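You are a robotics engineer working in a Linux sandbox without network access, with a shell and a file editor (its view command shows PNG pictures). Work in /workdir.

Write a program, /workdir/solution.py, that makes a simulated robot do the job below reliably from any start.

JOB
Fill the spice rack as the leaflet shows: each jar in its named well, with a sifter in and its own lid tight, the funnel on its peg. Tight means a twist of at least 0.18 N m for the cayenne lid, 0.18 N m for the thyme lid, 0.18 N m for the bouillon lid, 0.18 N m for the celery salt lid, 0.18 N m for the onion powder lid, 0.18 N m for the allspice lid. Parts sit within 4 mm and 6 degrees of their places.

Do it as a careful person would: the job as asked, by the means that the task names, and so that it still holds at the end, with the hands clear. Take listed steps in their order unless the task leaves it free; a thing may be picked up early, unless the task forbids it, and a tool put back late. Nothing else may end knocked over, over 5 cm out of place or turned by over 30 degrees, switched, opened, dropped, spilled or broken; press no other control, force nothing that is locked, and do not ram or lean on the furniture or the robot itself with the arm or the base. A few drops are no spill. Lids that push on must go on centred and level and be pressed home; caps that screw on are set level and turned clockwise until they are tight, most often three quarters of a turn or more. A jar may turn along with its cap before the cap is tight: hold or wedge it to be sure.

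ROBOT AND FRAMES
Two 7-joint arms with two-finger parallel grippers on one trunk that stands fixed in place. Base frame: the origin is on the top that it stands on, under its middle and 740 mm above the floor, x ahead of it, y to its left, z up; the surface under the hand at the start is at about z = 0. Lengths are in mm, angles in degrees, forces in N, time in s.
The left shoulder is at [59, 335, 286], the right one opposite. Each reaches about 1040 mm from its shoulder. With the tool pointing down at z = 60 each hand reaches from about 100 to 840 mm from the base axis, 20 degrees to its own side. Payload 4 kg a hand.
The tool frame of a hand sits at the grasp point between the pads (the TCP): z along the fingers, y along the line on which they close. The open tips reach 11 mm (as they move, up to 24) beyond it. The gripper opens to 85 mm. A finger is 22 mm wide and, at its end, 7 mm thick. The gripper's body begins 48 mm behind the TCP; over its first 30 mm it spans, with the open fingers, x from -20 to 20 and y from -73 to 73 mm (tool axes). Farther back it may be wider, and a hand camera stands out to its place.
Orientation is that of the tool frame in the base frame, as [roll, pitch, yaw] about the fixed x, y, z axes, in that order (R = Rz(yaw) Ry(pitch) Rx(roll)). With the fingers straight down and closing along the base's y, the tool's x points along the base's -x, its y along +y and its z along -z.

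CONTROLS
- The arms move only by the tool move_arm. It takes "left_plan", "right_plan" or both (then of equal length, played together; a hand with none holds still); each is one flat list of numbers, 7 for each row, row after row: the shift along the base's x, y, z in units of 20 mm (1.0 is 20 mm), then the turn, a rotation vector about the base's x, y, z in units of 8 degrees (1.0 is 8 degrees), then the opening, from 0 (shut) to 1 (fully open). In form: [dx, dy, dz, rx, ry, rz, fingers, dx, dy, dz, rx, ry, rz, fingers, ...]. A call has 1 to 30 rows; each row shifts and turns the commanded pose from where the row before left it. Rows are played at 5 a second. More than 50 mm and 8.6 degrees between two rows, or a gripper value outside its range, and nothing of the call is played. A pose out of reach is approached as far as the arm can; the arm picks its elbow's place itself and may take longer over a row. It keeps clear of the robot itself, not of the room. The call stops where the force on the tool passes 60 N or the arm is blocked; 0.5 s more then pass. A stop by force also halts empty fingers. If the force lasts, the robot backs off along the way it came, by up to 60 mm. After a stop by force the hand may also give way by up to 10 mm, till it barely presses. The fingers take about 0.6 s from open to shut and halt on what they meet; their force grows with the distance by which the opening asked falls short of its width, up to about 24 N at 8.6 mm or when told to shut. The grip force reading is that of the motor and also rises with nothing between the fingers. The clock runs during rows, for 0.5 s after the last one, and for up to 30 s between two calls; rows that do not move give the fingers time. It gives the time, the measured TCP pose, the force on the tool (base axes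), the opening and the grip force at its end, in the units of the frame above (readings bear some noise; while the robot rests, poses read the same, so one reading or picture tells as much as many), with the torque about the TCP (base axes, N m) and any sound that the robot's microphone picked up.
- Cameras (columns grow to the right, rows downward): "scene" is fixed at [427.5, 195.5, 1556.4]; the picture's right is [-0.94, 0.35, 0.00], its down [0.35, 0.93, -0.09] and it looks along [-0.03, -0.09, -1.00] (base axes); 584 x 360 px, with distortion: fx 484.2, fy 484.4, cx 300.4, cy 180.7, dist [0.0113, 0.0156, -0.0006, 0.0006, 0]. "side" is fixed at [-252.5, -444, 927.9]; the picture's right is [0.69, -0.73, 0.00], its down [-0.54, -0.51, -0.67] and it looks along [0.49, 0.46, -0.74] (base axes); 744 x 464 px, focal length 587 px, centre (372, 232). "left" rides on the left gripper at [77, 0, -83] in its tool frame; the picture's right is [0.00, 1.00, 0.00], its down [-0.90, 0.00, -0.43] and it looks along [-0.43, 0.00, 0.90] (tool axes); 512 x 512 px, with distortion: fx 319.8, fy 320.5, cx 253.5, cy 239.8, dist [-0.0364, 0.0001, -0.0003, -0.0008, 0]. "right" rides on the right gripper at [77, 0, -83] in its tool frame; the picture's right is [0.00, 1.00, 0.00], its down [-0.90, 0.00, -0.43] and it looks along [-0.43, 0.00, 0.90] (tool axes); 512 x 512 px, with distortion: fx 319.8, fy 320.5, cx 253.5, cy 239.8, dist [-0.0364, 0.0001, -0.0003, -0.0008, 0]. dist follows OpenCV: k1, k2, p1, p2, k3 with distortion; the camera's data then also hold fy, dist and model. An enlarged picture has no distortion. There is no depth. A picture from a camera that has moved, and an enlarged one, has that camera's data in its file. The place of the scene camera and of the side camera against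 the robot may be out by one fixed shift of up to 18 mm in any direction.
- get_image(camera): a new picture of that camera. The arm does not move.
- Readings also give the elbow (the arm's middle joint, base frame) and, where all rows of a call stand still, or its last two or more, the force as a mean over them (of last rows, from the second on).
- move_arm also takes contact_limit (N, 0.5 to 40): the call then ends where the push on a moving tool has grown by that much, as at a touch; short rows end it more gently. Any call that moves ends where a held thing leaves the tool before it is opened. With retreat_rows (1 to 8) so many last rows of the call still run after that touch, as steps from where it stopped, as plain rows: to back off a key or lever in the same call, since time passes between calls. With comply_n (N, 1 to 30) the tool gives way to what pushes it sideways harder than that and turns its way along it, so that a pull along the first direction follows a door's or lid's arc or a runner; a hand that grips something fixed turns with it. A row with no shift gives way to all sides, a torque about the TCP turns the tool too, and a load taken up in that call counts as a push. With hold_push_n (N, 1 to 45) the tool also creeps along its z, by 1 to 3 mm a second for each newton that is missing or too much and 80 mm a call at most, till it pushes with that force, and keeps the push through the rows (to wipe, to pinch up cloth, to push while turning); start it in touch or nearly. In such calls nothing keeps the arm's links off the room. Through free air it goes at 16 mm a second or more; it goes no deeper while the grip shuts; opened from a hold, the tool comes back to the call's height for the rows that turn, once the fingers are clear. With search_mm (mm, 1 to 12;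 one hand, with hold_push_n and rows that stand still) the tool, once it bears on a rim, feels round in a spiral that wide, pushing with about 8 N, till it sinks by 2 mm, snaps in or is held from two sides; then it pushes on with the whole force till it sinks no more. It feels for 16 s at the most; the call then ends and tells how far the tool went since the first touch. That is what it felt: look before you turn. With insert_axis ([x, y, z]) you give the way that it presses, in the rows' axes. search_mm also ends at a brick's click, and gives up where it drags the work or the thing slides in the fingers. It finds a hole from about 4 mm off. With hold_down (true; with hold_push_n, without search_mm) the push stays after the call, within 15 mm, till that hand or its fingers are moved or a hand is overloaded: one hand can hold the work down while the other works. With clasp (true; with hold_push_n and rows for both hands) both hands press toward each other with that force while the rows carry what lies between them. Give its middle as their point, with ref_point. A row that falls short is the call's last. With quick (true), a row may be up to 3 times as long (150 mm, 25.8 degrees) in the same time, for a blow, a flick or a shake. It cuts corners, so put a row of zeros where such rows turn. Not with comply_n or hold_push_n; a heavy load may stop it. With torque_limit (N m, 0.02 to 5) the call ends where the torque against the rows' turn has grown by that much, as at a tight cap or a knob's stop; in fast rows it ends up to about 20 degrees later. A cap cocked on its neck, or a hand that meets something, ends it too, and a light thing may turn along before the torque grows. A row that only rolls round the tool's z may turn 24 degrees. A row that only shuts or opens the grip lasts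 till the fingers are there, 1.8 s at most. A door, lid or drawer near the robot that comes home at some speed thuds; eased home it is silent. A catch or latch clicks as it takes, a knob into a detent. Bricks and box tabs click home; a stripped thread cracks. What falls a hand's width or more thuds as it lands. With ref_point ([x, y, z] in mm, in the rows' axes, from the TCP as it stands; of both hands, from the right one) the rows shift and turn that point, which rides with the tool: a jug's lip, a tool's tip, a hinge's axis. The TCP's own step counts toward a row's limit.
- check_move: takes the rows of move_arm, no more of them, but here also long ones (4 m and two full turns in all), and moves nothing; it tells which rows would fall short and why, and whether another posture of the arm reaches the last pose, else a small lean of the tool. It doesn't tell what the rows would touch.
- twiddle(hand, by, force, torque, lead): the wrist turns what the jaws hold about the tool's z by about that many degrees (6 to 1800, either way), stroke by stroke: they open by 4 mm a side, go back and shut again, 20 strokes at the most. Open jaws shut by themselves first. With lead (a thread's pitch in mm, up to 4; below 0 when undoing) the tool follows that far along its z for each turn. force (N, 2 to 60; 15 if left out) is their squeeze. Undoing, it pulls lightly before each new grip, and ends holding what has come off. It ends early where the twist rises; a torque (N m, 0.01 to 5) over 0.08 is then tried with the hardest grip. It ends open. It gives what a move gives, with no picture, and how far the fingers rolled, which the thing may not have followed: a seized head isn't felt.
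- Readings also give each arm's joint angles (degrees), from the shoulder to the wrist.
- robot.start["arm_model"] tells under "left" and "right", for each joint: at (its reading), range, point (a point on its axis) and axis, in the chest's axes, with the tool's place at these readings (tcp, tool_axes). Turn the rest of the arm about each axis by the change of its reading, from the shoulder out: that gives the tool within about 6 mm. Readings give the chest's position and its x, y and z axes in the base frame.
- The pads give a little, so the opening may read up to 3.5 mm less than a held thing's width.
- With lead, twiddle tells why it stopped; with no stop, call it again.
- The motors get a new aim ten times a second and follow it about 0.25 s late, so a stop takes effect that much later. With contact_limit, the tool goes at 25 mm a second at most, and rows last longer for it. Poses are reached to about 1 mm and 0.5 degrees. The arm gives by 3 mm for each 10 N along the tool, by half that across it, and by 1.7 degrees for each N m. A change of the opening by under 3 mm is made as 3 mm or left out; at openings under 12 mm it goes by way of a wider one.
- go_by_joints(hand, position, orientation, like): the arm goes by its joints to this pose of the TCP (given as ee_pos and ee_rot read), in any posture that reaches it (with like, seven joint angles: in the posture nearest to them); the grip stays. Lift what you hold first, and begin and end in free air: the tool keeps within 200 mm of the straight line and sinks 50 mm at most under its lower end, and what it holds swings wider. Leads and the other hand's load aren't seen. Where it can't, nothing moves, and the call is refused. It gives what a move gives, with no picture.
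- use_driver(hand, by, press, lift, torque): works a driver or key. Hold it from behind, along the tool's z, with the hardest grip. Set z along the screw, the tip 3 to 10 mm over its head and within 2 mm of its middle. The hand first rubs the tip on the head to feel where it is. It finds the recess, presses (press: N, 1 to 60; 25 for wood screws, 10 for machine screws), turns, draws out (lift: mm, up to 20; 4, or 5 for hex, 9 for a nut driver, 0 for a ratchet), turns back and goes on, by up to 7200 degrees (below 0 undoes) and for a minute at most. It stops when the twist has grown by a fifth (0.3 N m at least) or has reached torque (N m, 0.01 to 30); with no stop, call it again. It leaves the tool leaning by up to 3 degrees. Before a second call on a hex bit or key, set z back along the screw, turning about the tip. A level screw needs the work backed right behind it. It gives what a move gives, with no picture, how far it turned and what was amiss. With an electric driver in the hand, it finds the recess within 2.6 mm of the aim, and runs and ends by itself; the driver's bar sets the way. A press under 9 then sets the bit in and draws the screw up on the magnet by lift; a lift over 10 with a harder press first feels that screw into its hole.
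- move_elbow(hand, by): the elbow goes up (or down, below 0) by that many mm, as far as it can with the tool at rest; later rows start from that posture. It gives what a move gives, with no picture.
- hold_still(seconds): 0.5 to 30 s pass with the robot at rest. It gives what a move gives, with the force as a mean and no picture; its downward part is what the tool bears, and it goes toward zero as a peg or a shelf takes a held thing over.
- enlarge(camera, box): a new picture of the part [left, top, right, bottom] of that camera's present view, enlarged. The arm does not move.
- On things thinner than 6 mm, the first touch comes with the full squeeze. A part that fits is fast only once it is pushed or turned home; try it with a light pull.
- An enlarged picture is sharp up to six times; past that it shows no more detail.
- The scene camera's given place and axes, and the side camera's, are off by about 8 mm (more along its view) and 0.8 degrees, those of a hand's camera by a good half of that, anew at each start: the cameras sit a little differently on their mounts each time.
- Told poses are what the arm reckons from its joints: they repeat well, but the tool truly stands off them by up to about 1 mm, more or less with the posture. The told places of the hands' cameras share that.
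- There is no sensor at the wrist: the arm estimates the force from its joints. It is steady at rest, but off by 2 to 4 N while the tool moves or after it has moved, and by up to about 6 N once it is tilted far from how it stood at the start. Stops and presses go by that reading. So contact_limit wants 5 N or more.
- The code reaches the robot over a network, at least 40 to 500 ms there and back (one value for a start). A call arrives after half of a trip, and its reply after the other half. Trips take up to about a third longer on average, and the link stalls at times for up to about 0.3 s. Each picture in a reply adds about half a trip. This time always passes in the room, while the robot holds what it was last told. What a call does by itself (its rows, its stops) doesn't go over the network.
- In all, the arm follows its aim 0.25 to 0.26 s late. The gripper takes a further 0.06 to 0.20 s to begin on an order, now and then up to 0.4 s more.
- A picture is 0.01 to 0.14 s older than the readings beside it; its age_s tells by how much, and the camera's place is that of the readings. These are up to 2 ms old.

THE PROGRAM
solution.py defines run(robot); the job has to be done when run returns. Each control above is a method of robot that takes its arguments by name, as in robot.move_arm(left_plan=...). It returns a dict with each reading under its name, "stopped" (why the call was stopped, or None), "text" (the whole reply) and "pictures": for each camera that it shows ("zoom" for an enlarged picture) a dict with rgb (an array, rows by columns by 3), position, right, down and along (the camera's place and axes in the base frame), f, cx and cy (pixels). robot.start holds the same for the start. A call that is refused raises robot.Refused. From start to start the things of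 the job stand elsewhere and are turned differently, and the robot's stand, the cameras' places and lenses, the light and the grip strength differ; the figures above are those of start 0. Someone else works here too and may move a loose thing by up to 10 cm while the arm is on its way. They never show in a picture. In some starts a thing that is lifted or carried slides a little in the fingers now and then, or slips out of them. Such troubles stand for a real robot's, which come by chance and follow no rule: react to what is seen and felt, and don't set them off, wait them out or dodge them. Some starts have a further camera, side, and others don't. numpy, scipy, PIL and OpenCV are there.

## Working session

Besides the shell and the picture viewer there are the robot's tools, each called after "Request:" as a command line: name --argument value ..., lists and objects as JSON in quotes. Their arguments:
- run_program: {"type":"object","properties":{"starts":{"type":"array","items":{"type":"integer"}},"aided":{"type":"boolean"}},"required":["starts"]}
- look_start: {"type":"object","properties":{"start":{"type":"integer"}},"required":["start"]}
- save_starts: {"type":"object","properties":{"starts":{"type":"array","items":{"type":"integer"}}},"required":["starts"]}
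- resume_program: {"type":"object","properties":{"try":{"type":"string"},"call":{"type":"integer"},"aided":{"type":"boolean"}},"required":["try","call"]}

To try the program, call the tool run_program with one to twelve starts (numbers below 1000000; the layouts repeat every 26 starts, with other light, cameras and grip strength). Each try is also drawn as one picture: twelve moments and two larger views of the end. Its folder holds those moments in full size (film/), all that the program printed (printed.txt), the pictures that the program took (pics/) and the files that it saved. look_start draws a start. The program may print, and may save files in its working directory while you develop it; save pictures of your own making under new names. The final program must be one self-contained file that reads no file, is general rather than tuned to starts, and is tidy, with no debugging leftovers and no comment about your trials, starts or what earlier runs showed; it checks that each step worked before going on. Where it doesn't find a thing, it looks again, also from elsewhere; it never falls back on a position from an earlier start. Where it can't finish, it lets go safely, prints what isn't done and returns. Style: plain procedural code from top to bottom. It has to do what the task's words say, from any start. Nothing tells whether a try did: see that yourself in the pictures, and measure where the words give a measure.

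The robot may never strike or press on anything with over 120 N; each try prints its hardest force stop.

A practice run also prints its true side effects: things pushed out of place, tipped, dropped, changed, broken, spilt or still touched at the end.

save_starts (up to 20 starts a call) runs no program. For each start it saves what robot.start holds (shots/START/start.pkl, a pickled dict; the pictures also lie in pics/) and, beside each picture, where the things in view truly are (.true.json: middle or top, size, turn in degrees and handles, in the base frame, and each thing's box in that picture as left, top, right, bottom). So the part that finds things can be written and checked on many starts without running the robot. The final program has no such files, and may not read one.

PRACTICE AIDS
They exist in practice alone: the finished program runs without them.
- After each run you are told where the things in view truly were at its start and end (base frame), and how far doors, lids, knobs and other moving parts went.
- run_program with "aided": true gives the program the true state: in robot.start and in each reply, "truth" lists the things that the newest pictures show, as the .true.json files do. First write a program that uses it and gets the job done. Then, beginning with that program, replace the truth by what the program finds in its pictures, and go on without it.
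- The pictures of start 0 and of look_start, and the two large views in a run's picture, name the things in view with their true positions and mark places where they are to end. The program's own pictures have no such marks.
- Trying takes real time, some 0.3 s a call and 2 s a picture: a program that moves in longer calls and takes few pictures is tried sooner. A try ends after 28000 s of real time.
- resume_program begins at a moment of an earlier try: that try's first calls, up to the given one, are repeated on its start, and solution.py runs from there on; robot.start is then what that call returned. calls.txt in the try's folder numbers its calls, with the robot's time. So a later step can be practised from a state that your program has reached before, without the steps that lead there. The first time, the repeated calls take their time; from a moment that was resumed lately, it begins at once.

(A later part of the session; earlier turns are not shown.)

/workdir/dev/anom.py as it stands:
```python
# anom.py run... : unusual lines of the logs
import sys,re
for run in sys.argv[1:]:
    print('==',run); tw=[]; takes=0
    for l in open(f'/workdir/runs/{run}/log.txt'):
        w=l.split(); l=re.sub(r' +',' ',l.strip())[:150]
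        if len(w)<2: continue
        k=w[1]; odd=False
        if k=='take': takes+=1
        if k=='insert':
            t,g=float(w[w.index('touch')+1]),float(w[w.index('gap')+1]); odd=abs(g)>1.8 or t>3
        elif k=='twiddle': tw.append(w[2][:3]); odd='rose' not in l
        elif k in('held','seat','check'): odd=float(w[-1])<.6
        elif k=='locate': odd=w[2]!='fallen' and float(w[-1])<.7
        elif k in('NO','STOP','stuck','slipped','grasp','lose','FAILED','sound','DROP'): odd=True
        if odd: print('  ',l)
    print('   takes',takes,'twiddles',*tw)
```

Request:
run_program --starts '[1,2,7,10,14,17,21,24]' --aided true

```text
start 1: the program ran to its end; ended at 1853 s after 798 calls; force stops 0; side effects: none; picture: runs/028_start1/film.png
truly, at the start (base frame, mm): spice rack middle [380.0, 99.0, 31.0], turned -89.0 degrees; cayenne jar middle [185.0, 301.0, 41.0], turned 57.0 degrees; jar sifter middle [358.0, 554.0, 8.0], turned -95.0 degrees; thyme jar middle [611.0, 372.0, 41.0], turned 39.0 degrees; jar sifter middle [498.0, 199.0, 8.0], turned -3.0 degrees; bouillon jar middle [329.0, 381.0, 41.0], turned -120.0 degrees; jar sifter middle [105.0, 458.0, 8.0], turned -51.0 degrees; celery salt jar middle [215.0, 405.0, 41.0], turned -25.0 degrees; jar sifter middle [399.0, -269.0, 8.0], turned 7.0 degrees; onion powder jar middle [447.0, 352.0, 41.0], turned 89.0 degrees; jar sifter middle [158.0, 153.0, 8.0], turned 23.0 degrees; allspice jar middle [248.0, 198.0, 41.0], turned 174.0 degrees; jar sifter middle [195.0, -224.0, 8.0], turned -18.0 degrees; spice funnel middle [237.0, 57.0, 25.0], turned 36.0 degrees; cayenne lid middle [545.0, -356.0, 11.0], turned 113.0 degrees; thyme lid middle [419.0, -94.0, 11.0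], turned 98.0 degrees
truly, at the end (base frame, mm): spice rack middle [380.0, 99.0, 31.0], turned -89.0 degrees; cayenne jar middle [426.0, 202.0, 85.0], turned 91.0 degrees; jar sifter middle [428.0, 131.0, 125.0], turned -123.0 degrees; thyme jar middle [428.0, 132.0, 85.0], turned -87.0 degrees; jar sifter middle [430.0, 62.0, 125.0], turned -21.0 degrees; bouillon jar middle [430.0, 62.0, 85.0], turned -177.0 degrees; jar sifter middle [349.0, 200.0, 93.0], turned -104.0 degrees; celery salt jar middle [349.0, 200.0, 53.0], turned -87.0 degrees; jar sifter middle [426.0, 202.0, 125.0], turned 66.0 degrees; onion powder jar middle [350.0, 130.0, 53.0], turned 91.0 degrees; jar sifter middle [352.0, 60.0, 93.0], turned 24.0 degrees; allspice jar middle [351.0, 60.0, 53.0], turned 92.0 degrees; jar sifter middle [350.0, 130.0, 93.0], turned 124.0 degrees; spice funnel middle [353.0, -10.0, 37.0], turned 78.0 degrees; cayenne lid middle [426.0, 202.0, 126.0], turned 56.0 degrees; thyme lid middle [428.0, 132.0, 126.0], turned -13.0 degrees
  323.9 slipped jar [425.  200.5 187.9   1.2  -0.1] 0.0
  323.9 lose jar cayenne [425.1 200.5]
  444.3 slipped jar [323.6  97.5 170.   23.6  -0.2] 0.0
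  444.3 lose jar allspice [323.2  97.5]
  578.8 grasp failed moved jar [  0.7  -0.9 111.6   0.1   0.2] 62.0
  759.9 slipped sifter [425.2  32.2 188.2  -6.2   0. ] 0.0
  759.9 lose sifter None [424.7  32.3]
  859.5 slipped sifter [272.9  10.2 152.  -42.3  -0.3] 0.0
  859.5 lose sifter None [272.7  10.3]
  905.0 grasp failed moved sifter [   0.3   -2.    45.  -360.2    0.1] 54.0
  932.7 lose sifter None [ 284.5 -229. ]
  957.9 slipped sifter [190.1 180.6 151.2 -45.2   0.1] 0.0
  957.9 lose sifter None [190.4 180.2]
 1011.1 STOP go_by_joints [array([149.2, 145.1, 142.3,  76.1,  -0.3])] refused: it found no way there; nothing moved
 1038.7 STOP go_by_joints [array([266.1, 210.4, 142.3,   1.2,   0. ])] refused: it found no way there; nothing moved
 1119.3 slipped sifter [359.2 240.6 158.6   5.5  -0.1] 0.0
 1119.3 lose sifter None [359.8 240.6]
 1167.9 slipped lid [286.2   1.3 147.1   4.4  -0.2] 0.0
 1167.9 lose lid allspice [286.3   1.2]
 1259.5 slipped lid [242.   88.9 155.9 -12.7   0.4] 0.0
 1259.5 lose lid onion powder [241.7  88.9]
 1478.8 slipped lid [228.6  90.6 125.5  75.4   0.1] 0.0
 1478.8 lose lid bouillon [228.7  91.4]
 1487.3 grasp failed moved lid [  -0.2   -0.5  110.5 -359.9    0.2] 62.4
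 1512.9 lose lid bouillon [199.  -64.7]
 1720.0 slipped lid [ 465.1 -227.2  113.1   15.7    0.1] 0.0
 1720.0 lose lid cayenne [ 465.  -227.3]
 1813.0 slipped funnel [232.  -74.6 127.8  76.3   0.1] 0.0
 1813.0 lose funnel None [231.9 -74.2]
The rack is filled.
t 1852.8

start 2: the program ran to its end; ended at 1711 s after 749 calls; force stops 0; side effects: none; picture: runs/028_start2/film.png
truly, at the start (base frame, mm): spice rack middle [385.0, 99.0, 31.0], turned -73.0 degrees; cayenne jar middle [510.0, 312.0, 41.0], turned 65.0 degrees; jar sifter middle [271.0, 403.0, 8.0], turned 170.0 degrees; thyme jar middle [311.0, 336.0, 41.0], turned -107.0 degrees; jar sifter middle [83.0, 184.0, 8.0], turned 29.0 degrees; bouillon jar middle [386.0, 454.0, 41.0], turned 68.0 degrees; jar sifter middle [216.0, 232.0, 8.0], turned 157.0 degrees; celery salt jar middle [176.0, 359.0, 41.0], turned 111.0 degrees; jar sifter middle [166.0, 80.0, 8.0], turned 162.0 degrees; onion powder jar middle [400.0, 353.0, 41.0], turned 17.0 degrees; jar sifter middle [182.0, -90.0, 8.0], turned -159.0 degrees; allspice jar middle [246.0, 466.0, 41.0], turned -13.0 degrees; jar sifter middle [325.0, -97.0, 8.0], turned 79.0 degrees; spice funnel middle [194.0, -253.0, 25.0], turned 114.0 degrees; cayenne lid middle [445.0, -262.0, 11.0], turned 21.0 degrees; thyme lid middle [358.0, -413.0, 11.0], turned -83.0 degrees
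truly, at the end (base frame, mm): spice rack middle [385.0, 98.0, 31.0], turned -73.0 degrees; cayenne jar middle [402.0, 210.0, 85.0], turned 108.0 degrees; jar sifter middle [327.0, 188.0, 93.0], turned 139.0 degrees; thyme jar middle [422.0, 143.0, 85.0], turned -72.0 degrees; jar sifter middle [348.0, 121.0, 93.0], turned 3.0 degrees; bouillon jar middle [443.0, 77.0, 85.0], turned 108.0 degrees; jar sifter middle [402.0, 210.0, 125.0], turned 173.0 degrees; celery salt jar middle [328.0, 188.0, 53.0], turned 19.0 degrees; jar sifter middle [368.0, 54.0, 93.0], turned 135.0 degrees; onion powder jar middle [348.0, 121.0, 53.0], turned 17.0 degrees; jar sifter middle [423.0, 143.0, 125.0], turned 134.0 degrees; allspice jar middle [368.0, 54.0, 53.0], turned -73.0 degrees; jar sifter middle [443.0, 77.0, 125.0], turned 50.0 degrees; spice funnel middle [388.0, -14.0, 37.0], turned 99.0 degrees; cayenne lid middle [402.0, 210.0, 126.0], turned -26.0 degrees; thyme lid middle [422.0, 143.0, 126.0], turned -102.0 degrees
  162.5 slipped jar [466.4 250.6 239.7  38.1   0.2] 0.0
  162.5 lose jar bouillon [466.6 250.7]
  324.1 grasp failed not there jar [ -0.3  -0.9 109.7  -0.1   0.1] 62.4
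  326.1 lose jar onion powder [399.1 352.1]
  348.3 grasp failed moved jar [  -1.9   -0.3  108.9 -360.1    0.2] 62.4
  356.0 grasp failed not there jar [-50.6  19.4  95.6   0.2  -0.3] 62.4
  357.2 lose jar onion powder [219.1  -8.7]
  577.1 slipped jar [287.8 210.7 240.   12.7   0. ] 0.0
  577.1 lose jar celery salt [287.9 210.6]
  659.4 grasp failed moved jar [  -0.1   -0.5  109.9 -360.1    0.3] 62.4
  706.3 slipped sifter [266.5 -11.1 112.3  44.5  -0.1] 0.0
  706.3 lose sifter None [266.2 -11.4]
  722.4 grasp failed None sifter [   0.3    3.     7.5 -360.1    0.4] 53.5
  723.8 lose sifter None [165.1  80.9]
  789.4 grasp failed blocked sifter [   0.1    0.7    3.5 -360.2    0.1] 54.3
  793.4 grasp failed not there sifter [   0.     0.2  109.6 -360.2   -0.6] 54.3
  795.1 lose sifter None [215.2 231.9]
  839.6 slipped sifter [313.5  73.6 146.2  32.3   0. ] 0.0
  839.6 lose sifter None [312.7  73. ]
  884.5 slipped sifter [237.2 165.  123.4  10.7   0. ] 0.0
  884.5 lose sifter None [236.7 165. ]
  978.0 slipped lid [390.3 -49.5 142.4  52.7   0. ] 0.0
  978.0 lose lid allspice [390.4 -49.3]
  984.1 grasp failed moved lid [  -0.1   -0.3  110.8 -359.8   -0.2] 61.9
 1013.7 lose lid allspice [ 404.2 -137.2]
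 1039.1 grasp failed moved lid [-47.2  26.6  95.9  -0.    0.5] 62.4
 1167.2 slipped lid [282.   92.7 155.4  70.2   0.5] 0.0
 1167.2 lose lid onion powder [282.   92.8]
 1182.2 grasp failed moved lid [   0.6   -0.1  109.1 -359.8   -0.3] 62.4
 1213.6 lose lid onion powder [178.  58.]
The rack is filled.
t 1710.5

start 7: the program ran to its end; ended at 1778 s after 705 calls; force stops 0; side effects: none; picture: runs/028_start7/film.png
truly, at the start (base frame, mm): spice rack middle [383.0, 118.0, 31.0], turned -93.0 degrees; cayenne jar middle [418.0, 402.0, 41.0], turned 168.0 degrees; jar sifter middle [232.0, 352.0, 8.0], turned -90.0 degrees; thyme jar middle [298.0, 428.0, 41.0], turned -156.0 degrees; jar sifter middle [495.0, 436.0, 8.0], turned 22.0 degrees; bouillon jar middle [252.0, 157.0, 41.0], turned 159.0 degrees; jar sifter middle [105.0, 446.0, 8.0], turned 5.0 degrees; celery salt jar middle [537.0, 551.0, 41.0], turned -150.0 degrees; jar sifter middle [213.0, 227.0, 8.0], turned -18.0 degrees; onion powder jar middle [203.0, 611.0, 41.0], turned 123.0 degrees; jar sifter middle [545.0, -132.0, 8.0], turned 70.0 degrees; allspice jar middle [288.0, 541.0, 41.0], turned -37.0 degrees; jar sifter middle [295.0, -174.0, 8.0], turned 29.0 degrees; spice funnel middle [135.0, 172.0, 25.0], turned 55.0 degrees; cayenne lid middle [377.0, -108.0, 11.0], turned -152.0 degrees; thyme lid middle [148.0, 27.0, 11.0], turned 90.0 degrees
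truly, at the end (base frame, mm): spice rack middle [383.0, 118.0, 31.0], turned -93.0 degrees; cayenne jar middle [437.0, 217.0, 85.0], turned 178.0 degrees; jar sifter middle [360.0, 221.0, 93.0], turned -166.0 degrees; thyme jar middle [434.0, 148.0, 85.0], turned 89.0 degrees; jar sifter middle [430.0, 78.0, 125.0], turned 8.0 degrees; bouillon jar middle [430.0, 78.0, 85.0], turned 179.0 degrees; jar sifter middle [356.0, 152.0, 93.0], turned -98.0 degrees; celery salt jar middle [360.0, 222.0, 53.0], turned 178.0 degrees; jar sifter middle [433.0, 148.0, 125.0], turned -90.0 degrees; onion powder jar middle [356.0, 152.0, 53.0], turned 88.0 degrees; jar sifter middle [352.0, 82.0, 93.0], turned 129.0 degrees; allspice jar middle [352.0, 82.0, 53.0], turned -93.0 degrees; jar sifter middle [438.0, 218.0, 125.0], turned -98.0 degrees; spice funnel middle [349.0, 12.0, 37.0], turned 63.0 degrees; cayenne lid middle [437.0, 217.0, 126.0], turned -156.0 degrees; thyme lid middle [434.0, 148.0, 126.0], turned 72.0 degrees
  224.7 slipped jar [293.9 293.7 153.    5.4   0.4] 0.0
  224.7 lose jar thyme [293.2 293.5]
  277.9 grasp failed moved jar [  -0.    -0.1  109.9 -359.7    0.1] 62.4
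  363.7 slipped jar [268.4 380.5 169.6  33.8  -0.1] 0.0
  363.7 lose jar allspice [268.9 381. ]
  479.3 slipped jar [354.1 152.1 156.4  -3.    0.4] 0.0
  479.3 lose jar onion powder [354.4 152.5]
  804.2 slipped sifter [348.6 189.4 196.2  -4.5   0. ] 0.0
  804.2 lose sifter None [348.6 189.3]
  881.2 lose sifter None [ 283.5 -185.9]
  995.1 slipped sifter [506.7 -85.9 239.8 -63.    0.4] 0.0
  995.1 lose sifter None [506.8 -86.4]
 1055.4 lose sifter None [ 280.4 -179.2]
 1735.5 slipped funnel [149.7  43.  100.4  52.8   0.1] 0.0
 1735.5 lose funnel None [149.7  43. ]
The rack is filled.
t 1778.1

start 10: the program ran to its end; ended at 1629 s after 758 calls; force stops 0; side effects: none; picture: runs/028_start10/film.png
truly, at the start (base frame, mm): spice rack middle [411.0, 52.0, 31.0], turned -82.0 degrees; cayenne jar middle [363.0, 437.0, 41.0], turned -119.0 degrees; jar sifter middle [448.0, 406.0, 8.0], turned 42.0 degrees; thyme jar middle [264.0, 153.0, 41.0], turned 115.0 degrees; jar sifter middle [254.0, 301.0, 8.0], turned 62.0 degrees; bouillon jar middle [372.0, 344.0, 41.0], turned 138.0 degrees; jar sifter middle [175.0, 378.0, 8.0], turned -66.0 degrees; celery salt jar middle [446.0, 535.0, 41.0], turned -101.0 degrees; jar sifter middle [622.0, -283.0, 8.0], turned -175.0 degrees; onion powder jar middle [425.0, 266.0, 41.0], turned 27.0 degrees; jar sifter middle [267.0, -250.0, 8.0], turned 88.0 degrees; allspice jar middle [121.0, 159.0, 41.0], turned -11.0 degrees; jar sifter middle [404.0, -357.0, 8.0], turned -97.0 degrees; spice funnel middle [265.0, -89.0, 25.0], turned -75.0 degrees; cayenne lid middle [99.0, -12.0, 11.0], turned -98.0 degrees; thyme lid middle [281.0, -392.0, 11.0], turned 46.0 degrees
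truly, at the end (base frame, mm): spice rack middle [412.0, 52.0, 31.0], turned -83.0 degrees; cayenne jar middle [447.0, 160.0, 85.0], turned 9.0 degrees; jar sifter middle [456.0, 90.0, 125.0], turned -58.0 degrees; thyme jar middle [456.0, 90.0, 85.0], turned -171.0 degrees; jar sifter middle [379.0, 80.0, 93.0], turned 3.0 degrees; bouillon jar middle [465.0, 21.0, 85.0], turned -171.0 degrees; jar sifter middle [370.0, 149.0, 93.0], turned 52.0 degrees; celery salt jar middle [370.0, 149.0, 53.0], turned -81.0 degrees; jar sifter middle [388.0, 11.0, 93.0], turned -168.0 degrees; onion powder jar middle [379.0, 80.0, 53.0], turned 9.0 degrees; jar sifter middle [465.0, 20.0, 125.0], turned 164.0 degrees; allspice jar middle [388.0, 11.0, 53.0], turned -81.0 degrees; jar sifter middle [447.0, 160.0, 125.0], turned -82.0 degrees; spice funnel middle [396.0, -59.0, 37.0], turned -90.0 degrees; cayenne lid middle [447.0, 160.0, 126.0], turned -75.0 degrees; thyme lid middle [456.0, 90.0, 126.0], turned 81.0 degrees
  223.8 slipped jar [305.4 334.8 178.8  37.7  -0.1] 0.0
  223.8 lose jar cayenne [304.9 334.6]
  244.8 grasp failed moved jar [  1.4  -0.7 110.5  -0.2   0.2] 62.4
  271.0 lose jar cayenne [182.6 217.7]
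  275.5 grasp failed moved jar [  0.1   0.3 110.9  -0.3   0.3] 62.4
  380.6 slipped jar [358.9  31.  169.9  23.3  -0.1] 0.0
  380.6 lose jar allspice [358.5  30.4]
  466.6 grasp failed not there jar [  0.6  -0.1 109.3  -0.   -0.3] 61.9
  468.5 lose jar allspice [217.5 146.9]
  552.8 grasp failed moved jar [  0.2  -0.1 110.   -0.3  -0.2] 61.9
  693.4 slipped sifter [362.7 221.7 160.3   6.1   0.3] 0.0
  693.4 lose sifter None [362.8 221.9]
  700.2 grasp failed moved sifter [  -0.    -0.4  110.6 -360.2   -0.1] 54.5
  732.6 lose sifter None [395.2 380.5]
  788.1 slipped sifter [ 436.5 -298.7   74.6    0.8   -0.1] 0.0
  788.1 lose sifter None [ 437.  -298.5]
  933.3 slipped sifter [354.6 162.5 164.4  15.1   0. ] 0.0
  933.3 lose sifter None [355.  162.8]
 1011.7 grasp failed moved sifter [  -4.4   38.8   23.6 -360.1   -0.2] 54.5
 1020.3 grasp failed lost from sight sifter [  -4.2   20.7   38.5 -360.    -0.2] 54.5
 1021.8 lose sifter None [348.2 199.3]
 1115.9 grasp failed None lid [   1.     0.6   -0.2 -360.     0.5] 61.7
 1117.2 lose lid allspice [ 479.1 -173.5]
 1275.6 slipped lid [ 311.2 -149.6  113.2   35.9    0.1] 0.0
 1275.6 lose lid celery salt [ 311.2 -149.5]
 1528.3 slipped lid [218.3  -4.  110.6  13.3   0.3] 0.0
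 1528.3 lose lid cayenne [218.2  -4.1]
The rack is filled.
t 1628.5

start 14: the program ran to its end; ended at 3058 s after 1015 calls; force stops 0; side effects: none; picture: runs/028_start14/film.png
truly, at the start (base frame, mm): spice rack middle [413.0, 58.0, 31.0], turned -81.0 degrees; cayenne jar middle [408.0, 258.0, 41.0], turned 128.0 degrees; jar sifter middle [439.0, 413.0, 8.0], turned -147.0 degrees; thyme jar middle [160.0, 406.0, 41.0], turned 147.0 degrees; jar sifter middle [287.0, 277.0, 8.0], turned -45.0 degrees; bouillon jar middle [493.0, 293.0, 41.0], turned 7.0 degrees; jar sifter middle [331.0, 450.0, 8.0], turned 97.0 degrees; celery salt jar middle [135.0, 261.0, 41.0], turned 3.0 degrees; jar sifter middle [327.0, -165.0, 8.0], turned -113.0 degrees; onion powder jar middle [311.0, 373.0, 41.0], turned 104.0 degrees; jar sifter middle [442.0, -329.0, 8.0], turned -95.0 degrees; allspice jar middle [193.0, 155.0, 41.0], turned 164.0 degrees; jar sifter middle [104.0, -188.0, 8.0], turned 107.0 degrees; spice funnel middle [168.0, 20.0, 25.0], turned -83.0 degrees; cayenne lid middle [230.0, -56.0, 11.0], turned 120.0 degrees; thyme lid middle [304.0, -398.0, 11.0], turned 141.0 degrees
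truly, at the end (base frame, mm): spice rack middle [413.0, 58.0, 31.0], turned -81.0 degrees; cayenne jar middle [446.0, 166.0, 85.0], turned -170.0 degrees; jar sifter middle [445.0, 166.0, 125.0], turned -155.0 degrees; thyme jar middle [456.0, 97.0, 85.0], turned -170.0 degrees; jar sifter middle [468.0, 28.0, 125.0], turned -105.0 degrees; bouillon jar middle [468.0, 28.0, 85.0], turned 9.0 degrees; jar sifter middle [456.0, 96.0, 125.0], turned 83.0 degrees; celery salt jar middle [368.0, 154.0, 53.0], turned -81.0 degrees; jar sifter middle [533.0, 25.0, 18.0], turned -68.0 degrees; onion powder jar middle [379.0, 85.0, 53.0], turned 100.0 degrees; jar sifter middle [379.0, 84.0, 93.0], turned 14.0 degrees; allspice jar middle [390.0, 16.0, 53.0], turned 101.0 degrees; jar sifter middle [391.0, 15.0, 93.0], turned 139.0 degrees; spice funnel middle [402.0, -54.0, 37.0], turned 157.0 degrees; cayenne lid middle [446.0, 166.0, 126.0], turned -6.0 degrees; thyme lid middle [456.0, 97.0, 126.0], turned 92.0 degrees
  268.8 slipped jar [456.3  96.9 188.7   8.6  -0.1] 0.0
  268.8 lose jar thyme [456.   96.5]
  636.2 slipped sifter [390.2 -56.5 174.8   8.6  -0. ] 0.0
  636.2 lose sifter None [390.6 -56.6]
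  674.3 STOP move_arm [array([456.6,  97.6, 208.4,   9.2,  -0.6])] stopped in row 10 (right hand): the held thing left the tool; the commanded pose is
  674.3 slipped sifter [456.6  97.6 208.4   9.2  -0.6] 0.0
  674.3 lose sifter None [456.5  97.4]
  837.6 slipped sifter [460.8 309.6 119.1   9.1  -0.2] 0.0
  837.6 lose sifter None [460.9 309.6]
  963.9 grasp failed lost from sight sifter [   1.3   -4.6   43.  -360.     0.4] 54.5
  966.3 lose sifter None [371.6 -95.9]
 1069.0 grasp failed not there sifter [  23.4  -51.1   95.4 -359.7   -0. ] 54.5
 1071.3 lose sifter None [ 372.7 -102.4]
 1220.5 slipped sifter [ 276.6 -145.3  112.7   16.8    0.2] 0.0
 1220.5 lose sifter None [ 276.5 -145.5]
 1621.6 FAILED sifter celery salt
 1912.1 slipped lid [487.5 -76.2 188.4  38.2   0.1] 0.0
 1912.1 lose lid thyme [486.6 -76.5]
 2013.5 slipped lid [249.1 -54.4 131.6  73.2   0.4] 0.0
 2013.5 lose lid cayenne [249.1 -54.3]
 2239.0 grasp failed not there sifter [ -36.3  -18.1  102.2 -359.9    0.1] 54.5
 2241.6 lose sifter None [397.5 -52.3]
 2274.4 lose sifter None [540.4  32.6]
 2456.0 grasp failed not there sifter [ -0.8   0.  110.   -0.    0. ] 64.4
 2459.2 lose sifter None [390.5 -66.4]
 2688.8 grasp failed None sifter [-1.2 -3.8  3.  -0.6 -0.1] 64.0
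 2691.0 lose sifter None [391.2 -64.5]
 3046.3 FAILED sifter celery salt
Not done: celery salt sifter, celery salt lid
t 3057.6

start 17: the program ran to its end; ended at 1776 s after 654 calls; force stops 0; side effects: none; picture: runs/028_start17/film.png
truly, at the start (base frame, mm): spice rack middle [397.0, 74.0, 31.0], turned -81.0 degrees; cayenne jar middle [246.0, 223.0, 41.0], turned -165.0 degrees; jar sifter middle [358.0, 305.0, 8.0], turned 127.0 degrees; thyme jar middle [235.0, 43.0, 41.0], turned -120.0 degrees; jar sifter middle [139.0, 250.0, 8.0], turned 4.0 degrees; bouillon jar middle [246.0, 135.0, 41.0], turned -95.0 degrees; jar sifter middle [540.0, 468.0, 8.0], turned 174.0 degrees; celery salt jar middle [214.0, 302.0, 41.0], turned -173.0 degrees; jar sifter middle [198.0, -133.0, 8.0], turned 33.0 degrees; onion powder jar middle [138.0, 393.0, 41.0], turned 3.0 degrees; jar sifter middle [112.0, -163.0, 8.0], turned -44.0 degrees; allspice jar middle [351.0, 418.0, 41.0], turned -147.0 degrees; jar sifter middle [288.0, -214.0, 8.0], turned 36.0 degrees; spice funnel middle [134.0, 76.0, 25.0], turned -33.0 degrees; cayenne lid middle [419.0, -259.0, 11.0], turned 74.0 degrees; thyme lid middle [158.0, -48.0, 11.0], turned 46.0 degrees
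truly, at the end (base frame, mm): spice rack middle [397.0, 74.0, 31.0], turned -81.0 degrees; cayenne jar middle [430.0, 182.0, 85.0], turned 100.0 degrees; jar sifter middle [441.0, 113.0, 125.0], turned 143.0 degrees; thyme jar middle [441.0, 113.0, 85.0], turned -79.0 degrees; jar sifter middle [353.0, 170.0, 93.0], turned -48.0 degrees; bouillon jar middle [452.0, 44.0, 85.0], turned 10.0 degrees; jar sifter middle [430.0, 182.0, 125.0], turned 180.0 degrees; celery salt jar middle [353.0, 170.0, 53.0], turned 99.0 degrees; jar sifter middle [374.0, 31.0, 93.0], turned 143.0 degrees; onion powder jar middle [364.0, 101.0, 53.0], turned 9.0 degrees; jar sifter middle [364.0, 101.0, 93.0], turned 1.0 degrees; allspice jar middle [375.0, 32.0, 53.0], turned -169.0 degrees; jar sifter middle [451.0, 44.0, 125.0], turned 21.0 degrees; spice funnel middle [386.0, -38.0, 37.0], turned -108.0 degrees; cayenne lid middle [430.0, 182.0, 126.0], turned 26.0 degrees; thyme lid middle [441.0, 113.0, 126.0], turned -63.0 degrees
  330.4 STOP move_arm [array([285.5, 220.2, 174. ,  85. ,   0.2])] stopped in row 5 (right hand): the held thing left the tool; the commanded pose is 
  330.4 slipped jar [285.5 220.2 174.   85.    0.2] 3.6
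  330.4 lose jar cayenne [285.  219.8]
  337.5 grasp failed moved jar [  0.2   0.5 109.4   0.2  -0.1] 62.4
  700.8 grasp failed blocked sifter [   0.2   -0.1   82.6 -359.8   -0.5] 54.0
  722.3 slipped sifter [279.7 -78.6  99.9 -55.9   0.2] 0.0
  722.3 lose sifter None [279.4 -78.4]
  899.4 slipped lid [375.1  31.3 203.1  59.1  -0.1] 0.0
  899.4 lose lid allspice [375.1  31.2]
  906.3 grasp failed moved lid [  50.1   21.9   95.4 -360.    -0.2] 62.4
  939.3 lose lid allspice [ 256.2 -263.6]
  964.6 grasp failed moved lid [-38.1  67.1  78.1  -0.5  -0. ] 62.4
 1252.9 slipped lid [332.2 179.1 189.4  51.2  -0.1] 0.0
 1252.9 lose lid celery salt [332.2 179. ]
 1270.8 grasp failed moved lid [  -0.6    0.7  109.5 -359.6   -0.1] 62.4
 1348.5 lose lid celery salt [227.4 258.1]
 1398.6 lose lid celery salt [232.3 267.4]
The rack is filled.
t 1775.8

start 21: the program ran to its end; ended at 1717 s after 711 calls; force stops 0; side effects: none; picture: runs/028_start21/film.png
truly, at the start (base frame, mm): spice rack middle [421.0, 4.0, 31.0], turned -87.0 degrees; cayenne jar middle [240.0, 239.0, 41.0], turned 46.0 degrees; jar sifter middle [608.0, 253.0, 8.0], turned 167.0 degrees; thyme jar middle [140.0, 126.0, 41.0], turned -13.0 degrees; jar sifter middle [214.0, 351.0, 8.0], turned 23.0 degrees; bouillon jar middle [263.0, 161.0, 41.0], turned 177.0 degrees; jar sifter middle [280.0, -80.0, 8.0], turned -63.0 degrees; celery salt jar middle [262.0, 424.0, 41.0], turned 106.0 degrees; jar sifter middle [319.0, -444.0, 8.0], turned 131.0 degrees; onion powder jar middle [452.0, 268.0, 41.0], turned -88.0 degrees; jar sifter middle [217.0, -12.0, 8.0], turned 96.0 degrees; allspice jar middle [373.0, 241.0, 41.0], turned 9.0 degrees; jar sifter middle [259.0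, -172.0, 8.0], turned -4.0 degrees; spice funnel middle [228.0, -375.0, 25.0], turned -165.0 degrees; cayenne lid middle [164.0, -287.0, 11.0], turned 138.0 degrees; thyme lid middle [540.0, -301.0, 11.0], turned 162.0 degrees
truly, at the end (base frame, mm): spice rack middle [421.0, 4.0, 31.0], turned -87.0 degrees; cayenne jar middle [464.0, 109.0, 85.0], turned -175.0 degrees; jar sifter middle [391.0, 35.0, 93.0], turned 31.0 degrees; thyme jar middle [468.0, 39.0, 85.0], turned -87.0 degrees; jar sifter middle [386.0, 105.0, 93.0], turned -40.0 degrees; bouillon jar middle [473.0, -31.0, 85.0], turned -87.0 degrees; jar sifter middle [468.0, 39.0, 125.0], turned -2.0 degrees; celery salt jar middle [386.0, 105.0, 53.0], turned 94.0 degrees; jar sifter middle [394.0, -35.0, 93.0], turned 27.0 degrees; onion powder jar middle [390.0, 35.0, 53.0], turned 5.0 degrees; jar sifter middle [464.0, 109.0, 125.0], turned -170.0 degrees; allspice jar middle [395.0, -35.0, 53.0], turned 4.0 degrees; jar sifter middle [473.0, -31.0, 125.0], turned 70.0 degrees; spice funnel middle [398.0, -105.0, 37.0], turned -178.0 degrees; cayenne lid middle [464.0, 109.0, 126.0], turned 163.0 degrees; thyme lid middle [468.0, 39.0, 126.0], turned 105.0 degrees
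  264.2 slipped jar [463.9 108.9 213.4   2.9   0. ] 0.0
  264.2 lose jar cayenne [463.9 108.8]
  328.9 grasp failed moved jar [  -0.9    0.   110.4 -359.8   -0.3] 62.4
  417.3 slipped jar [336.6 235.1 239.7   3.2  -0.1] 0.0
  417.3 lose jar onion powder [336.3 234.7]
  472.4 grasp failed moved jar [  -0.    -0.4  109.3 -360.2   -0.7] 62.4
  544.0 slipped jar [388.3 104.8 157.4   3.2  -0.2] 0.0
  544.0 lose jar celery salt [387.8 104.8]
  599.0 grasp failed None jar [ 0.7 -0.1 -0.5  0.1 -0.1] 52.4
  600.3 lose jar celery salt [410.2 102.4]
  626.1 grasp failed not there jar [  0.2   0.9 109.8   0.   -0.3] 62.4
  628.4 lose jar celery salt [333.1  91.6]
  811.9 slipped sifter [312.8 138.1 164.9 -16.1  -0. ] 0.0
  811.9 lose sifter None [313.  137.7]
  817.8 grasp failed moved sifter [   0.1    0.6  109.5 -359.7   -0.3] 54.0
  848.1 lose sifter None [234.9 127.2]
  915.0 slipped sifter [ 422.1 -120.6  154.4   -1.6    0.3] 0.0
  915.0 lose sifter None [ 422.3 -120.7]
  979.5 slipped sifter [323.   97.5 166.9   7.2  -0.2] 0.0
  979.5 lose sifter None [322.4  97.5]
  994.9 grasp failed moved sifter [  -1.2   -0.5  110.2 -360.2    0.2] 54.4
 1029.1 lose sifter None [204.4  36.5]
 1138.3 slipped lid [ 492.1 -307.6  116.8   15.7    0.2] 0.0
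 1138.3 lose lid allspice [ 492.3 -307.7]
 1455.8 slipped lid [ 429.8 -219.2  119.6   68.2    0. ] 0.0
 1455.8 lose lid thyme [ 429.9 -219.1]
 1679.2 slipped funnel [ 375.3 -134.8  153.7  -83.6    0.3] 0.0
 1679.2 lose funnel None [ 375.2 -134.9]
The rack is filled.
t 1717.1

start 24: the program ran to its end; ended at 2170 s after 1273 calls; force stops 0; side effects: none; picture: runs/028_start24/film.png
truly, at the start (base frame, mm): spice rack middle [422.0, 172.0, 31.0], turned -85.0 degrees; cayenne jar middle [425.0, 538.0, 41.0], turned 47.0 degrees; jar sifter middle [164.0, 391.0, 8.0], turned 45.0 degrees; thyme jar middle [439.0, 399.0, 41.0], turned -81.0 degrees; jar sifter middle [238.0, 276.0, 8.0], turned 153.0 degrees; bouillon jar middle [263.0, 461.0, 41.0], turned -159.0 degrees; jar sifter middle [133.0, 120.0, 8.0], turned -157.0 degrees; celery salt jar middle [280.0, 189.0, 41.0], turned -164.0 degrees; jar sifter middle [182.0, -219.0, 8.0], turned 73.0 degrees; onion powder jar middle [183.0, 204.0, 41.0], turned 53.0 degrees; jar sifter middle [188.0, 21.0, 8.0], turned 69.0 degrees; allspice jar middle [157.0, 583.0, 41.0], turned -50.0 degrees; jar sifter middle [364.0, -310.0, 8.0], turned 68.0 degrees; spice funnel middle [269.0, 82.0, 25.0], turned -84.0 degrees; cayenne lid middle [484.0, -281.0, 11.0], turned 9.0 degrees; thyme lid middle [203.0, -103.0, 11.0], turned 145.0 degrees
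truly, at the end (base frame, mm): spice rack middle [422.0, 172.0, 31.0], turned -86.0 degrees; cayenne jar middle [463.0, 276.0, 85.0], turned 5.0 degrees; jar sifter middle [164.0, 391.0, 8.0], turned 45.0 degrees; thyme jar middle [469.0, 207.0, 85.0], turned -176.0 degrees; jar sifter middle [386.0, 271.0, 93.0], turned 80.0 degrees; bouillon jar middle [474.0, 137.0, 85.0], turned -174.0 degrees; jar sifter middle [473.0, 138.0, 125.0], turned 128.0 degrees; celery salt jar middle [385.0, 271.0, 53.0], turned 96.0 degrees; jar sifter middle [224.0, -220.0, 8.0], turned 53.0 degrees; onion powder jar middle [404.0, 410.0, 41.0], turned 0.0 degrees; jar sifter middle [396.0, 132.0, 93.0], turned 11.0 degrees; allspice jar middle [396.0, 131.0, 53.0], turned -85.0 degrees; jar sifter middle [470.0, 207.0, 126.0], turned -113.0 degrees; spice funnel middle [401.0, 62.0, 37.0], turned -135.0 degrees; cayenne lid middle [484.0, -281.0, 11.0], turned 9.0 degrees; thyme lid middle [224.0, -100.0, 11.0], turned 141.0 degrees
OP go_by_joints [array([247.6, 328.8, 165.8, -16.8,   0.8])] refused: it found no way there; nothing moved
 1929.2 STOP go_by_joints [array([248. , 327.8, 165.8, -16.8,   1.1])] refused: it found no way there; nothing moved
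 1930.3 STOP go_by_joints [array([250. , 327.1, 165.9, -16.2,   1.1])] refused: it found no way there; nothing moved
 1931.2 STOP go_by_joints [array([249.8, 325.7, 165.3, -15.8,   1.4])] refused: it found no way there; nothing moved
 1932.2 STOP go_by_joints [array([250.4, 324.7, 165.3, -16.3,   1.4])] refused: it found no way there; nothing moved
 1933.4 STOP go_by_joints [array([252. , 326.7, 164.1, -13.7,   1.4])] refused: it found no way there; nothing moved
 1934.4 STOP go_by_joints [array([253.2, 326. , 164.2, -13.2,   1.4])] refused: it found no way there; nothing moved
 1935.2 STOP go_by_joints [array([253.5, 324.8, 164.1, -12.8,   1.4])] refused: it found no way there; nothing moved
 1936.3 STOP go_by_joints [array([253.8, 325.7, 163.5, -15.2,   1.3])] refused: it found no way there; nothing moved
 1937.1 STOP go_by_joints [array([253.6, 323.3, 163.4, -18.2,   1.7])] refused: it found no way there; nothing moved
 1938.2 STOP go_by_joints [array([254.1, 324.3, 162.2, -20. ,   2.1])] refused: it found no way there; nothing moved
 1939.2 STOP go_by_joints [array([256.8, 326.2, 162.1, -17.4,   1.7])] refused: it found no way there; nothing moved
 1941.6 STOP go_by_joints [array([256.3, 524.1, 300.9,  38.3,   0.7])] refused: it found no way there; nothing moved
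 1943.0 STOP go_by_joints [array([169.3, 632.4, 379.3,  69.9,   0. ])] refused: it found no way there; nothing moved
 2028.8 STOP go_by_joints [array([287.3, 598.7, 344.9,  51.8,  -0.2])] refused: it found no way there; nothing moved
 2030.8 STOP go_by_joints [array([171.1, 632.8, 379.8,  69.8,  -0. ])] refused: it found no way there; nothing moved
 2090.3 FAILED sifter cayenne
 2110.0 STOP go_by_joints [array([289.6, 596.9, 343.2,  47.7,   0.1])] refused: it found no way there; nothing moved
 2111.2 STOP go_by_joints [array([168.1, 632.3, 379.6,  70.3,   0.2])] refused: it found no way there; nothing moved
 2167.2 FAILED lid thyme
 2169.2 STOP go_by_joints [array([282.9, 586.1, 341.3,  47.2,   0. ])] refused: it found no way there; nothing moved
 2170.4 STOP go_by_joints [array([169.8, 632. , 379.9,  70.4,   0.2])] refused: it found no way there; nothing moved
Not done: onion powder jar, cayenne sifter, onion powder sifter, onion powder lid, thyme lid, cayenne lid
t 2170.4
```

```bash
cd /workdir/dev; python3 anom.py 028_start24 | cut -c1-175 | awk '{k=$2 $3 $4; if(k==p){n++} else {if(n) print "     ... +" n; n=0; print}; p=k}' | head -110
```

```text
== 028_start24
   190.2 sound heard: thud
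   193.1 DROP jar thyme [466.3 285.4 181.4 6.2 0.2]
   193.1 NO TRAVEL left [466.7 207.4 189.4 364.5 0.3] at [466.3 285.4 181.4 6.2 0.2] [ -8.1 23. -19.1 104.3 8.9 54. -21.1]
   193.1 slipped jar [466.3 285.4 181.4 6.2 0.2] 0.0
   193.1 lose jar thyme [466.6 285.2]
   315.8 sound heard: thud
   318.7 DROP jar onion powder [248.5 210. 239.1 36.7 0.2]
   318.7 NO TRAVEL right [389.5 200.7 156.9 364.2 0.2] at [248.5 210. 239.1 36.7 0.2] [ 62.5 40. -16.9 62.9 11. 78.3 -41.1]
   318.7 slipped jar [248.5 210. 239.1 36.7 0.2] 0.0
   318.7 lose jar onion powder [248.7 210.4]
   388.0 NO TRAVEL left [342.5 407.8 54.9 90. -29.8] at [-199.9 141.3 339.3 190.8 -29.6] [159. 21.8 10.5 80.9 6.7 105.3 21. ]
     ... +66
   471.9 lose jar onion powder [363.2 565.1]
   473.4 STOP go_by_joints [array([338.6, 522.1, 260.3, 60. , 0.1])] refused: it found no way there; nothing moved
   479.1 STOP go_by_joints [array([342. , 530.4, 298.9, 170.4, -0.3])] refused: it found no way there; nothing moved
   484.0 STOP go_by_joints [array([342.6, 530. , 299.8, 79.3, -0.1])] refused: it found no way there; nothing moved
   507.9 NO TRAVEL left [342.5 518.5 81.4 90. 60. ] at [241. 324.9 276. -66.3 3.2] [ 173.4 16.9 -176.5 126.1 -2.3 70.1 77.1]
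     ... +14
   558.8 grasp failed moved jar [-63. -46.1 78.1 0.1 -0.1] 62.0
   596.1 NO TRAVEL left [389.1 200.7 157.2 364.2 -0.1] at [324. 347.1 239.5 16.4 0.1] [ 176.4 1.1 -174.4 121.2 0. 59.8 -7.3]
   605.6 STOP go_by_joints [array([313.3, 469.1, 181.4, 30.3, 0.1])] refused: it found no way there; nothing moved
   618.0 NO TRAVEL left [389.6 200.7 157.1 364.2 -0.3] at [380.4 353.8 239.7 17.5 -0.4] [ 176.4 -6.8 -174.1 112.6 -1. 61. -7.6]
     ... +1
   648.8 STOP go_by_joints [array([313. , 469.8, 182. , 30. , 0.1])] refused: it found no way there; nothing moved
   661.4 NO TRAVEL left [389.7 200.7 157.4 364.2 -0.2] at [380.2 352.3 240. 16.9 -0.2] [ 176.4 -6.6 -174.3 112.8 -1.1 60.8 -7.2]
     ... +1
   691.5 STOP go_by_joints [array([312.8, 469.8, 181.9, 30. , -0.1])] refused: it found no way there; nothing moved
   704.0 NO TRAVEL left [389.8 200.7 157.6 364.2 0.2] at [378.7 353.7 240.3 17.3 0.1] [ 176.4 -6.1 -174.2 113.3 -0.9 60.4 -7.5]
   711.7 FAILED jar onion powder
   713.2 NO TRAVEL left [280.2 188.6 182.1 288. 0. ] at [391.2 353.3 182.1 -14.4 0.4] [ 176. -12.6 -174.6 118.1 -2. 49.1 25. ]
     ... +3
   718.2 STOP go_by_joints [array([258.9, 585.4, 326.1, 46.6, 0.3])] refused: it found no way there; nothing moved
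   719.6 STOP go_by_joints [array([169.1, 632.5, 380.2, 70.5, -0. ])] refused: it found no way there; nothing moved
   771.9 sound heard: thud
   775.5 DROP sifter None [491.9 4.7 171.2 4.4 0.5]
   775.5 NO TRAVEL right [473.2 137.1 208.5 364.4 0.2] at [491.9 4.7 171.2 4.4 0.5] [ 48.5 38.7 19.2 78. -13.1 64.9 -23.4]
   775.5 slipped sifter [491.9 4.7 171.2 4.4 0.5] 0.0
   775.5 lose sifter None [491.7 4.8]
     ... +1
   883.6 NO TRAVEL left [188. 20.3 142.1 274.4 0. ] at [385.9 353.6 265.6 -4.8 0. ] [ 176.4 -5.6 -174.2 108.7 -1.1 65.8 14.6]
     ... +19
   928.9 FAILED sifter thyme
   930.6 NO TRAVEL left [188. 20.3 142.1 274.4 0. ] at [377.1 318.4 242.4 -15.8 2.6] [ 175.3 -5.4 -175.5 114.1 -8. 61. 28.7]
     ... +19
   963.6 FAILED sifter cayenne
   965.7 NO TRAVEL left [188. 20.3 142.1 274.4 0. ] at [364.2 298.2 225.4 -24.1 6.1] [ 174.5 -4.4 -176. 119.6 -12.8 56.2 40.3]
     ... +11
   992.7 STOP go_by_joints [array([167.8, 633.4, 379.8, 70.1, -0.1])] refused: it found no way there; nothing moved
   1011.0 sound heard: thud
   1014.7 DROP sifter None [420.5 45.7 154.1 4.3 -0. ]
   1014.7 NO TRAVEL right [395.1 131.1 175.9 364.4 0.1] at [420.5 45.7 154.1 4.3 -0. ] [ 45. 36.7 -1.9 83.9 1.6 59.6 -43.1]
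   1014.7 slipped sifter [420.5 45.7 154.1 4.3 -0. ] 0.0
   1014.7 lose sifter None [420.4 45.5]
   1063.1 NO TRAVEL left [ 181.3 -219. 142.1 304.4 0. ] at [487. 361.8 272. 13.4 -0.1] [ 176.1 -18.2 -174.2 91.1 -2.9 70.8 -3. ]
     ... +8
   1080.2 STOP go_by_joints [array([283.7, 601.7, 319.5, 54. , -0.2])] refused: it found no way there; nothing moved
   1082.8 STOP go_by_joints [array([ 32.5, 651.4, 379.8, 95. , -0. ])] refused: it found no way there; nothing moved
   1134.3 DROP lid allspice [328.6 50.3 128.5 51.7 0.4]
   1134.3 NO TRAVEL right [394.8 130.7 203.8 414.4 0.1] at [328.6 50.3 128.5 51.7 0.4] [ 45.8 33.1 -13.2 97.9 9.4 49.6 -11.3]
   1134.3 slipped lid [328.6 50.3 128.5 51.7 0.4] 0.0
   1134.3 lose lid allspice [329. 50.8]
   1224.9 STOP go_by_joints [array([207.2, 540.7, 305.1, 43.5, -0.1])] refused: it found no way there; nothing moved
   1229.4 NO TRAVEL left [376. -54.2 142.5 274.4 0. ] at [368. 351.5 235.9 -17.7 0.2] [ 174.2 -5. -176.5 115.5 -0.8 59.5 27.3]
     ... +5
   1238.9 STOP go_by_joints [array([302.2, 334. , 213.9, -23.9, 1.5])] refused: it found no way there; nothing moved
   1239.7 STOP go_by_joints [array([301.6, 332.9, 213.1, -24.4, 1.8])] refused: it found no way there; nothing moved
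   1239.7 NO TRAVEL left [376. -54.2 142.5 304.4 0. ] at [301.6 332.9 213.1 -24.4 1.8] [ 174.6 2.6 -176.1 128.4 -2.6 53.5 35.3]
   1240.9 STOP go_by_joints [array([277.6, 333.7, 208.1, -32. , 2. ])] refused: it found no way there; nothing moved
   1241.7 STOP go_by_joints [array([278.7, 332. , 206.9, -33.5, 2. ])] refused: it found no way there; nothing moved
   1241.7 NO TRAVEL left [376. -54.2 142.5 544.4 0. ] at [278.7 332. 206.9 -33.5 2. ] [ 175.2 5.5 -175.7 132.4 -1.7 52.1 43.6]
   1242.7 STOP go_by_joints [array([281. , 331.2, 205.6, -32.3, 2.2])] refused: it found no way there; nothing moved
   1243.5 STOP go_by_joints [array([282.3, 330.9, 205.7, -31.3, 2.2])] refused: it found no way there; nothing moved
   1243.5 NO TRAVEL left [376. -54.2 142.5 439.4 0. ] at [282.3 330.9 205.7 -31.3 2.2] [ 175.1 5. -175.9 132.2 -2.1 51.6 41.6]
   1246.2 STOP go_by_joints [array([251. , 549.9, 326.5, 38.6, 0.9])] refused: it found no way there; nothing moved
   1248.4 STOP go_by_joints [array([170.2, 631.6, 379.7, 70.2, -0.1])] refused: it found no way there; nothing moved
   1408.1 DROP funnel None [241.5 -22.3 107.3 47.6 -0.4]
   1408.1 NO TRAVEL right [400.4 61.3 172.1 364.4 -0.3] at [241.5 -22.3 107.3 47.6 -0.4] [ 50.2 25. -12.1 118.9 8.6 37.4 -20.5]
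   1408.1 slipped funnel [241.5 -22.3 107.3 47.6 -0.4] 0.0
   1408.1 lose funnel None [241.7 -22.5]
   1426.4 locate flat funnel None [226.6 62.2 0. 0. 0. 102. ] [-0.8 -2.1 10.1] 0.00
     ... +1
   1446.6 lose funnel None [222.8 79.7]
   1508.7 NO TRAVEL left [389. 201.2 157.3 364.3 0.3] at [289.9 342.6 239.7 2.4 -0. ] [ 176.5 5.9 -174.4 125.4 0.3 60.4 6.5]
   1517.4 STOP go_by_joints [array([313.9, 468.9, 181.3, 30.2, -0. ])] refused: it found no way there; nothing moved
   1529.4 NO TRAVEL left [388.9 201.2 157.5 364.3 0. ] at [379.1 355. 239.5 17.7 -0.2] [ 176.4 -6.5 -173.8 113.1 -1. 60.7 -7.5]
     ... +1
   1558.8 STOP go_by_joints [array([313.9, 470.2, 181.5, 29.8, 0. ])] refused: it found no way there; nothing moved
   1570.9 NO TRAVEL left [389.7 201.2 157.7 364.3 0. ] at [380.1 351.4 239.3 16.7 -0.4] [ 176.4 -6.7 -174.1 112.8 -1.5 60.8 -6.6]
     ... +1
   1600.0 STOP go_by_joints [array([312.6, 468.9, 181.8, 30.1, -0.1])] refused: it found no way there; nothing moved
   1612.2 NO TRAVEL left [389.2 201.2 157.2 364.3 -0.1] at [378.8 354.4 239.8 17.5 0. ] [ 176.5 -6.3 -174.4 113.1 -0.4 60.6 -8.2]
     ... +1
   1642.2 STOP go_by_joints [array([313.5, 469.5, 181.7, 29.7, 0. ])] refused: it found no way there; nothing moved
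   1654.7 NO TRAVEL left [389.8 201.2 156.9 364.3 0.1] at [380.2 352.4 239.7 17.1 -0.2] [ 176.2 -6.5 -174.4 113. -1.2 60.7 -7.1]
     ... +1
   1684.3 STOP go_by_joints [array([312.1, 469.4, 181.5, 30. , -0.4])] refused: it found no way there; nothing moved
   1696.9 NO TRAVEL left [389.6 201.2 157.3 364.3 0. ] at [379.3 353.4 240.1 17.4 0.2] [ 176.4 -6.2 -174.3 113.2 -0.9 60.4 -7.7]
     ... +1
   1726.4 STOP go_by_joints [array([314. , 469.1, 182.4, 29.9, -0. ])] refused: it found no way there; nothing moved
   1738.6 NO TRAVEL left [389.1 201.2 157.3 364.3 -0.1] at [379.4 352.4 240.4 17.2 -0.2] [ 176.4 -6.4 -174.3 112.9 -1. 60.8 -7.5]
     ... +1
   1768.3 STOP go_by_joints [array([313.1, 469.5, 181.8, 30. , 0. ])] refused: it found no way there; nothing moved
   1780.9 NO TRAVEL left [389.1 201.2 156.9 364.3 -0.1] at [379.6 353.2 239.8 17.5 -0.2] [ 176.4 -6.5 -173.9 113. -1.4 60.8 -7.1]
     ... +1
   1810.5 STOP go_by_joints [array([312.7, 469.1, 181.7, 30.2, -0.2])] refused: it found no way there; nothing moved
   1823.0 NO TRAVEL left [389.5 201.2 157.1 364.3 0.2] at [379.1 355.5 240.4 17.6 -0.1] [ 176.4 -6.4 -174.1 112.9 -0.6 60.8 -7.8]
     ... +1
   1852.7 STOP go_by_joints [array([312.2, 470.5, 181.7, 29.9, -0.1])] refused: it found no way there; nothing moved
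   1864.8 NO TRAVEL left [388.7 201.2 157.7 364.3 0.2] at [378.7 353.1 239.9 17.2 -0.1] [ 176.4 -6.3 -174.2 113.2 -1. 60.6 -7.4]
```

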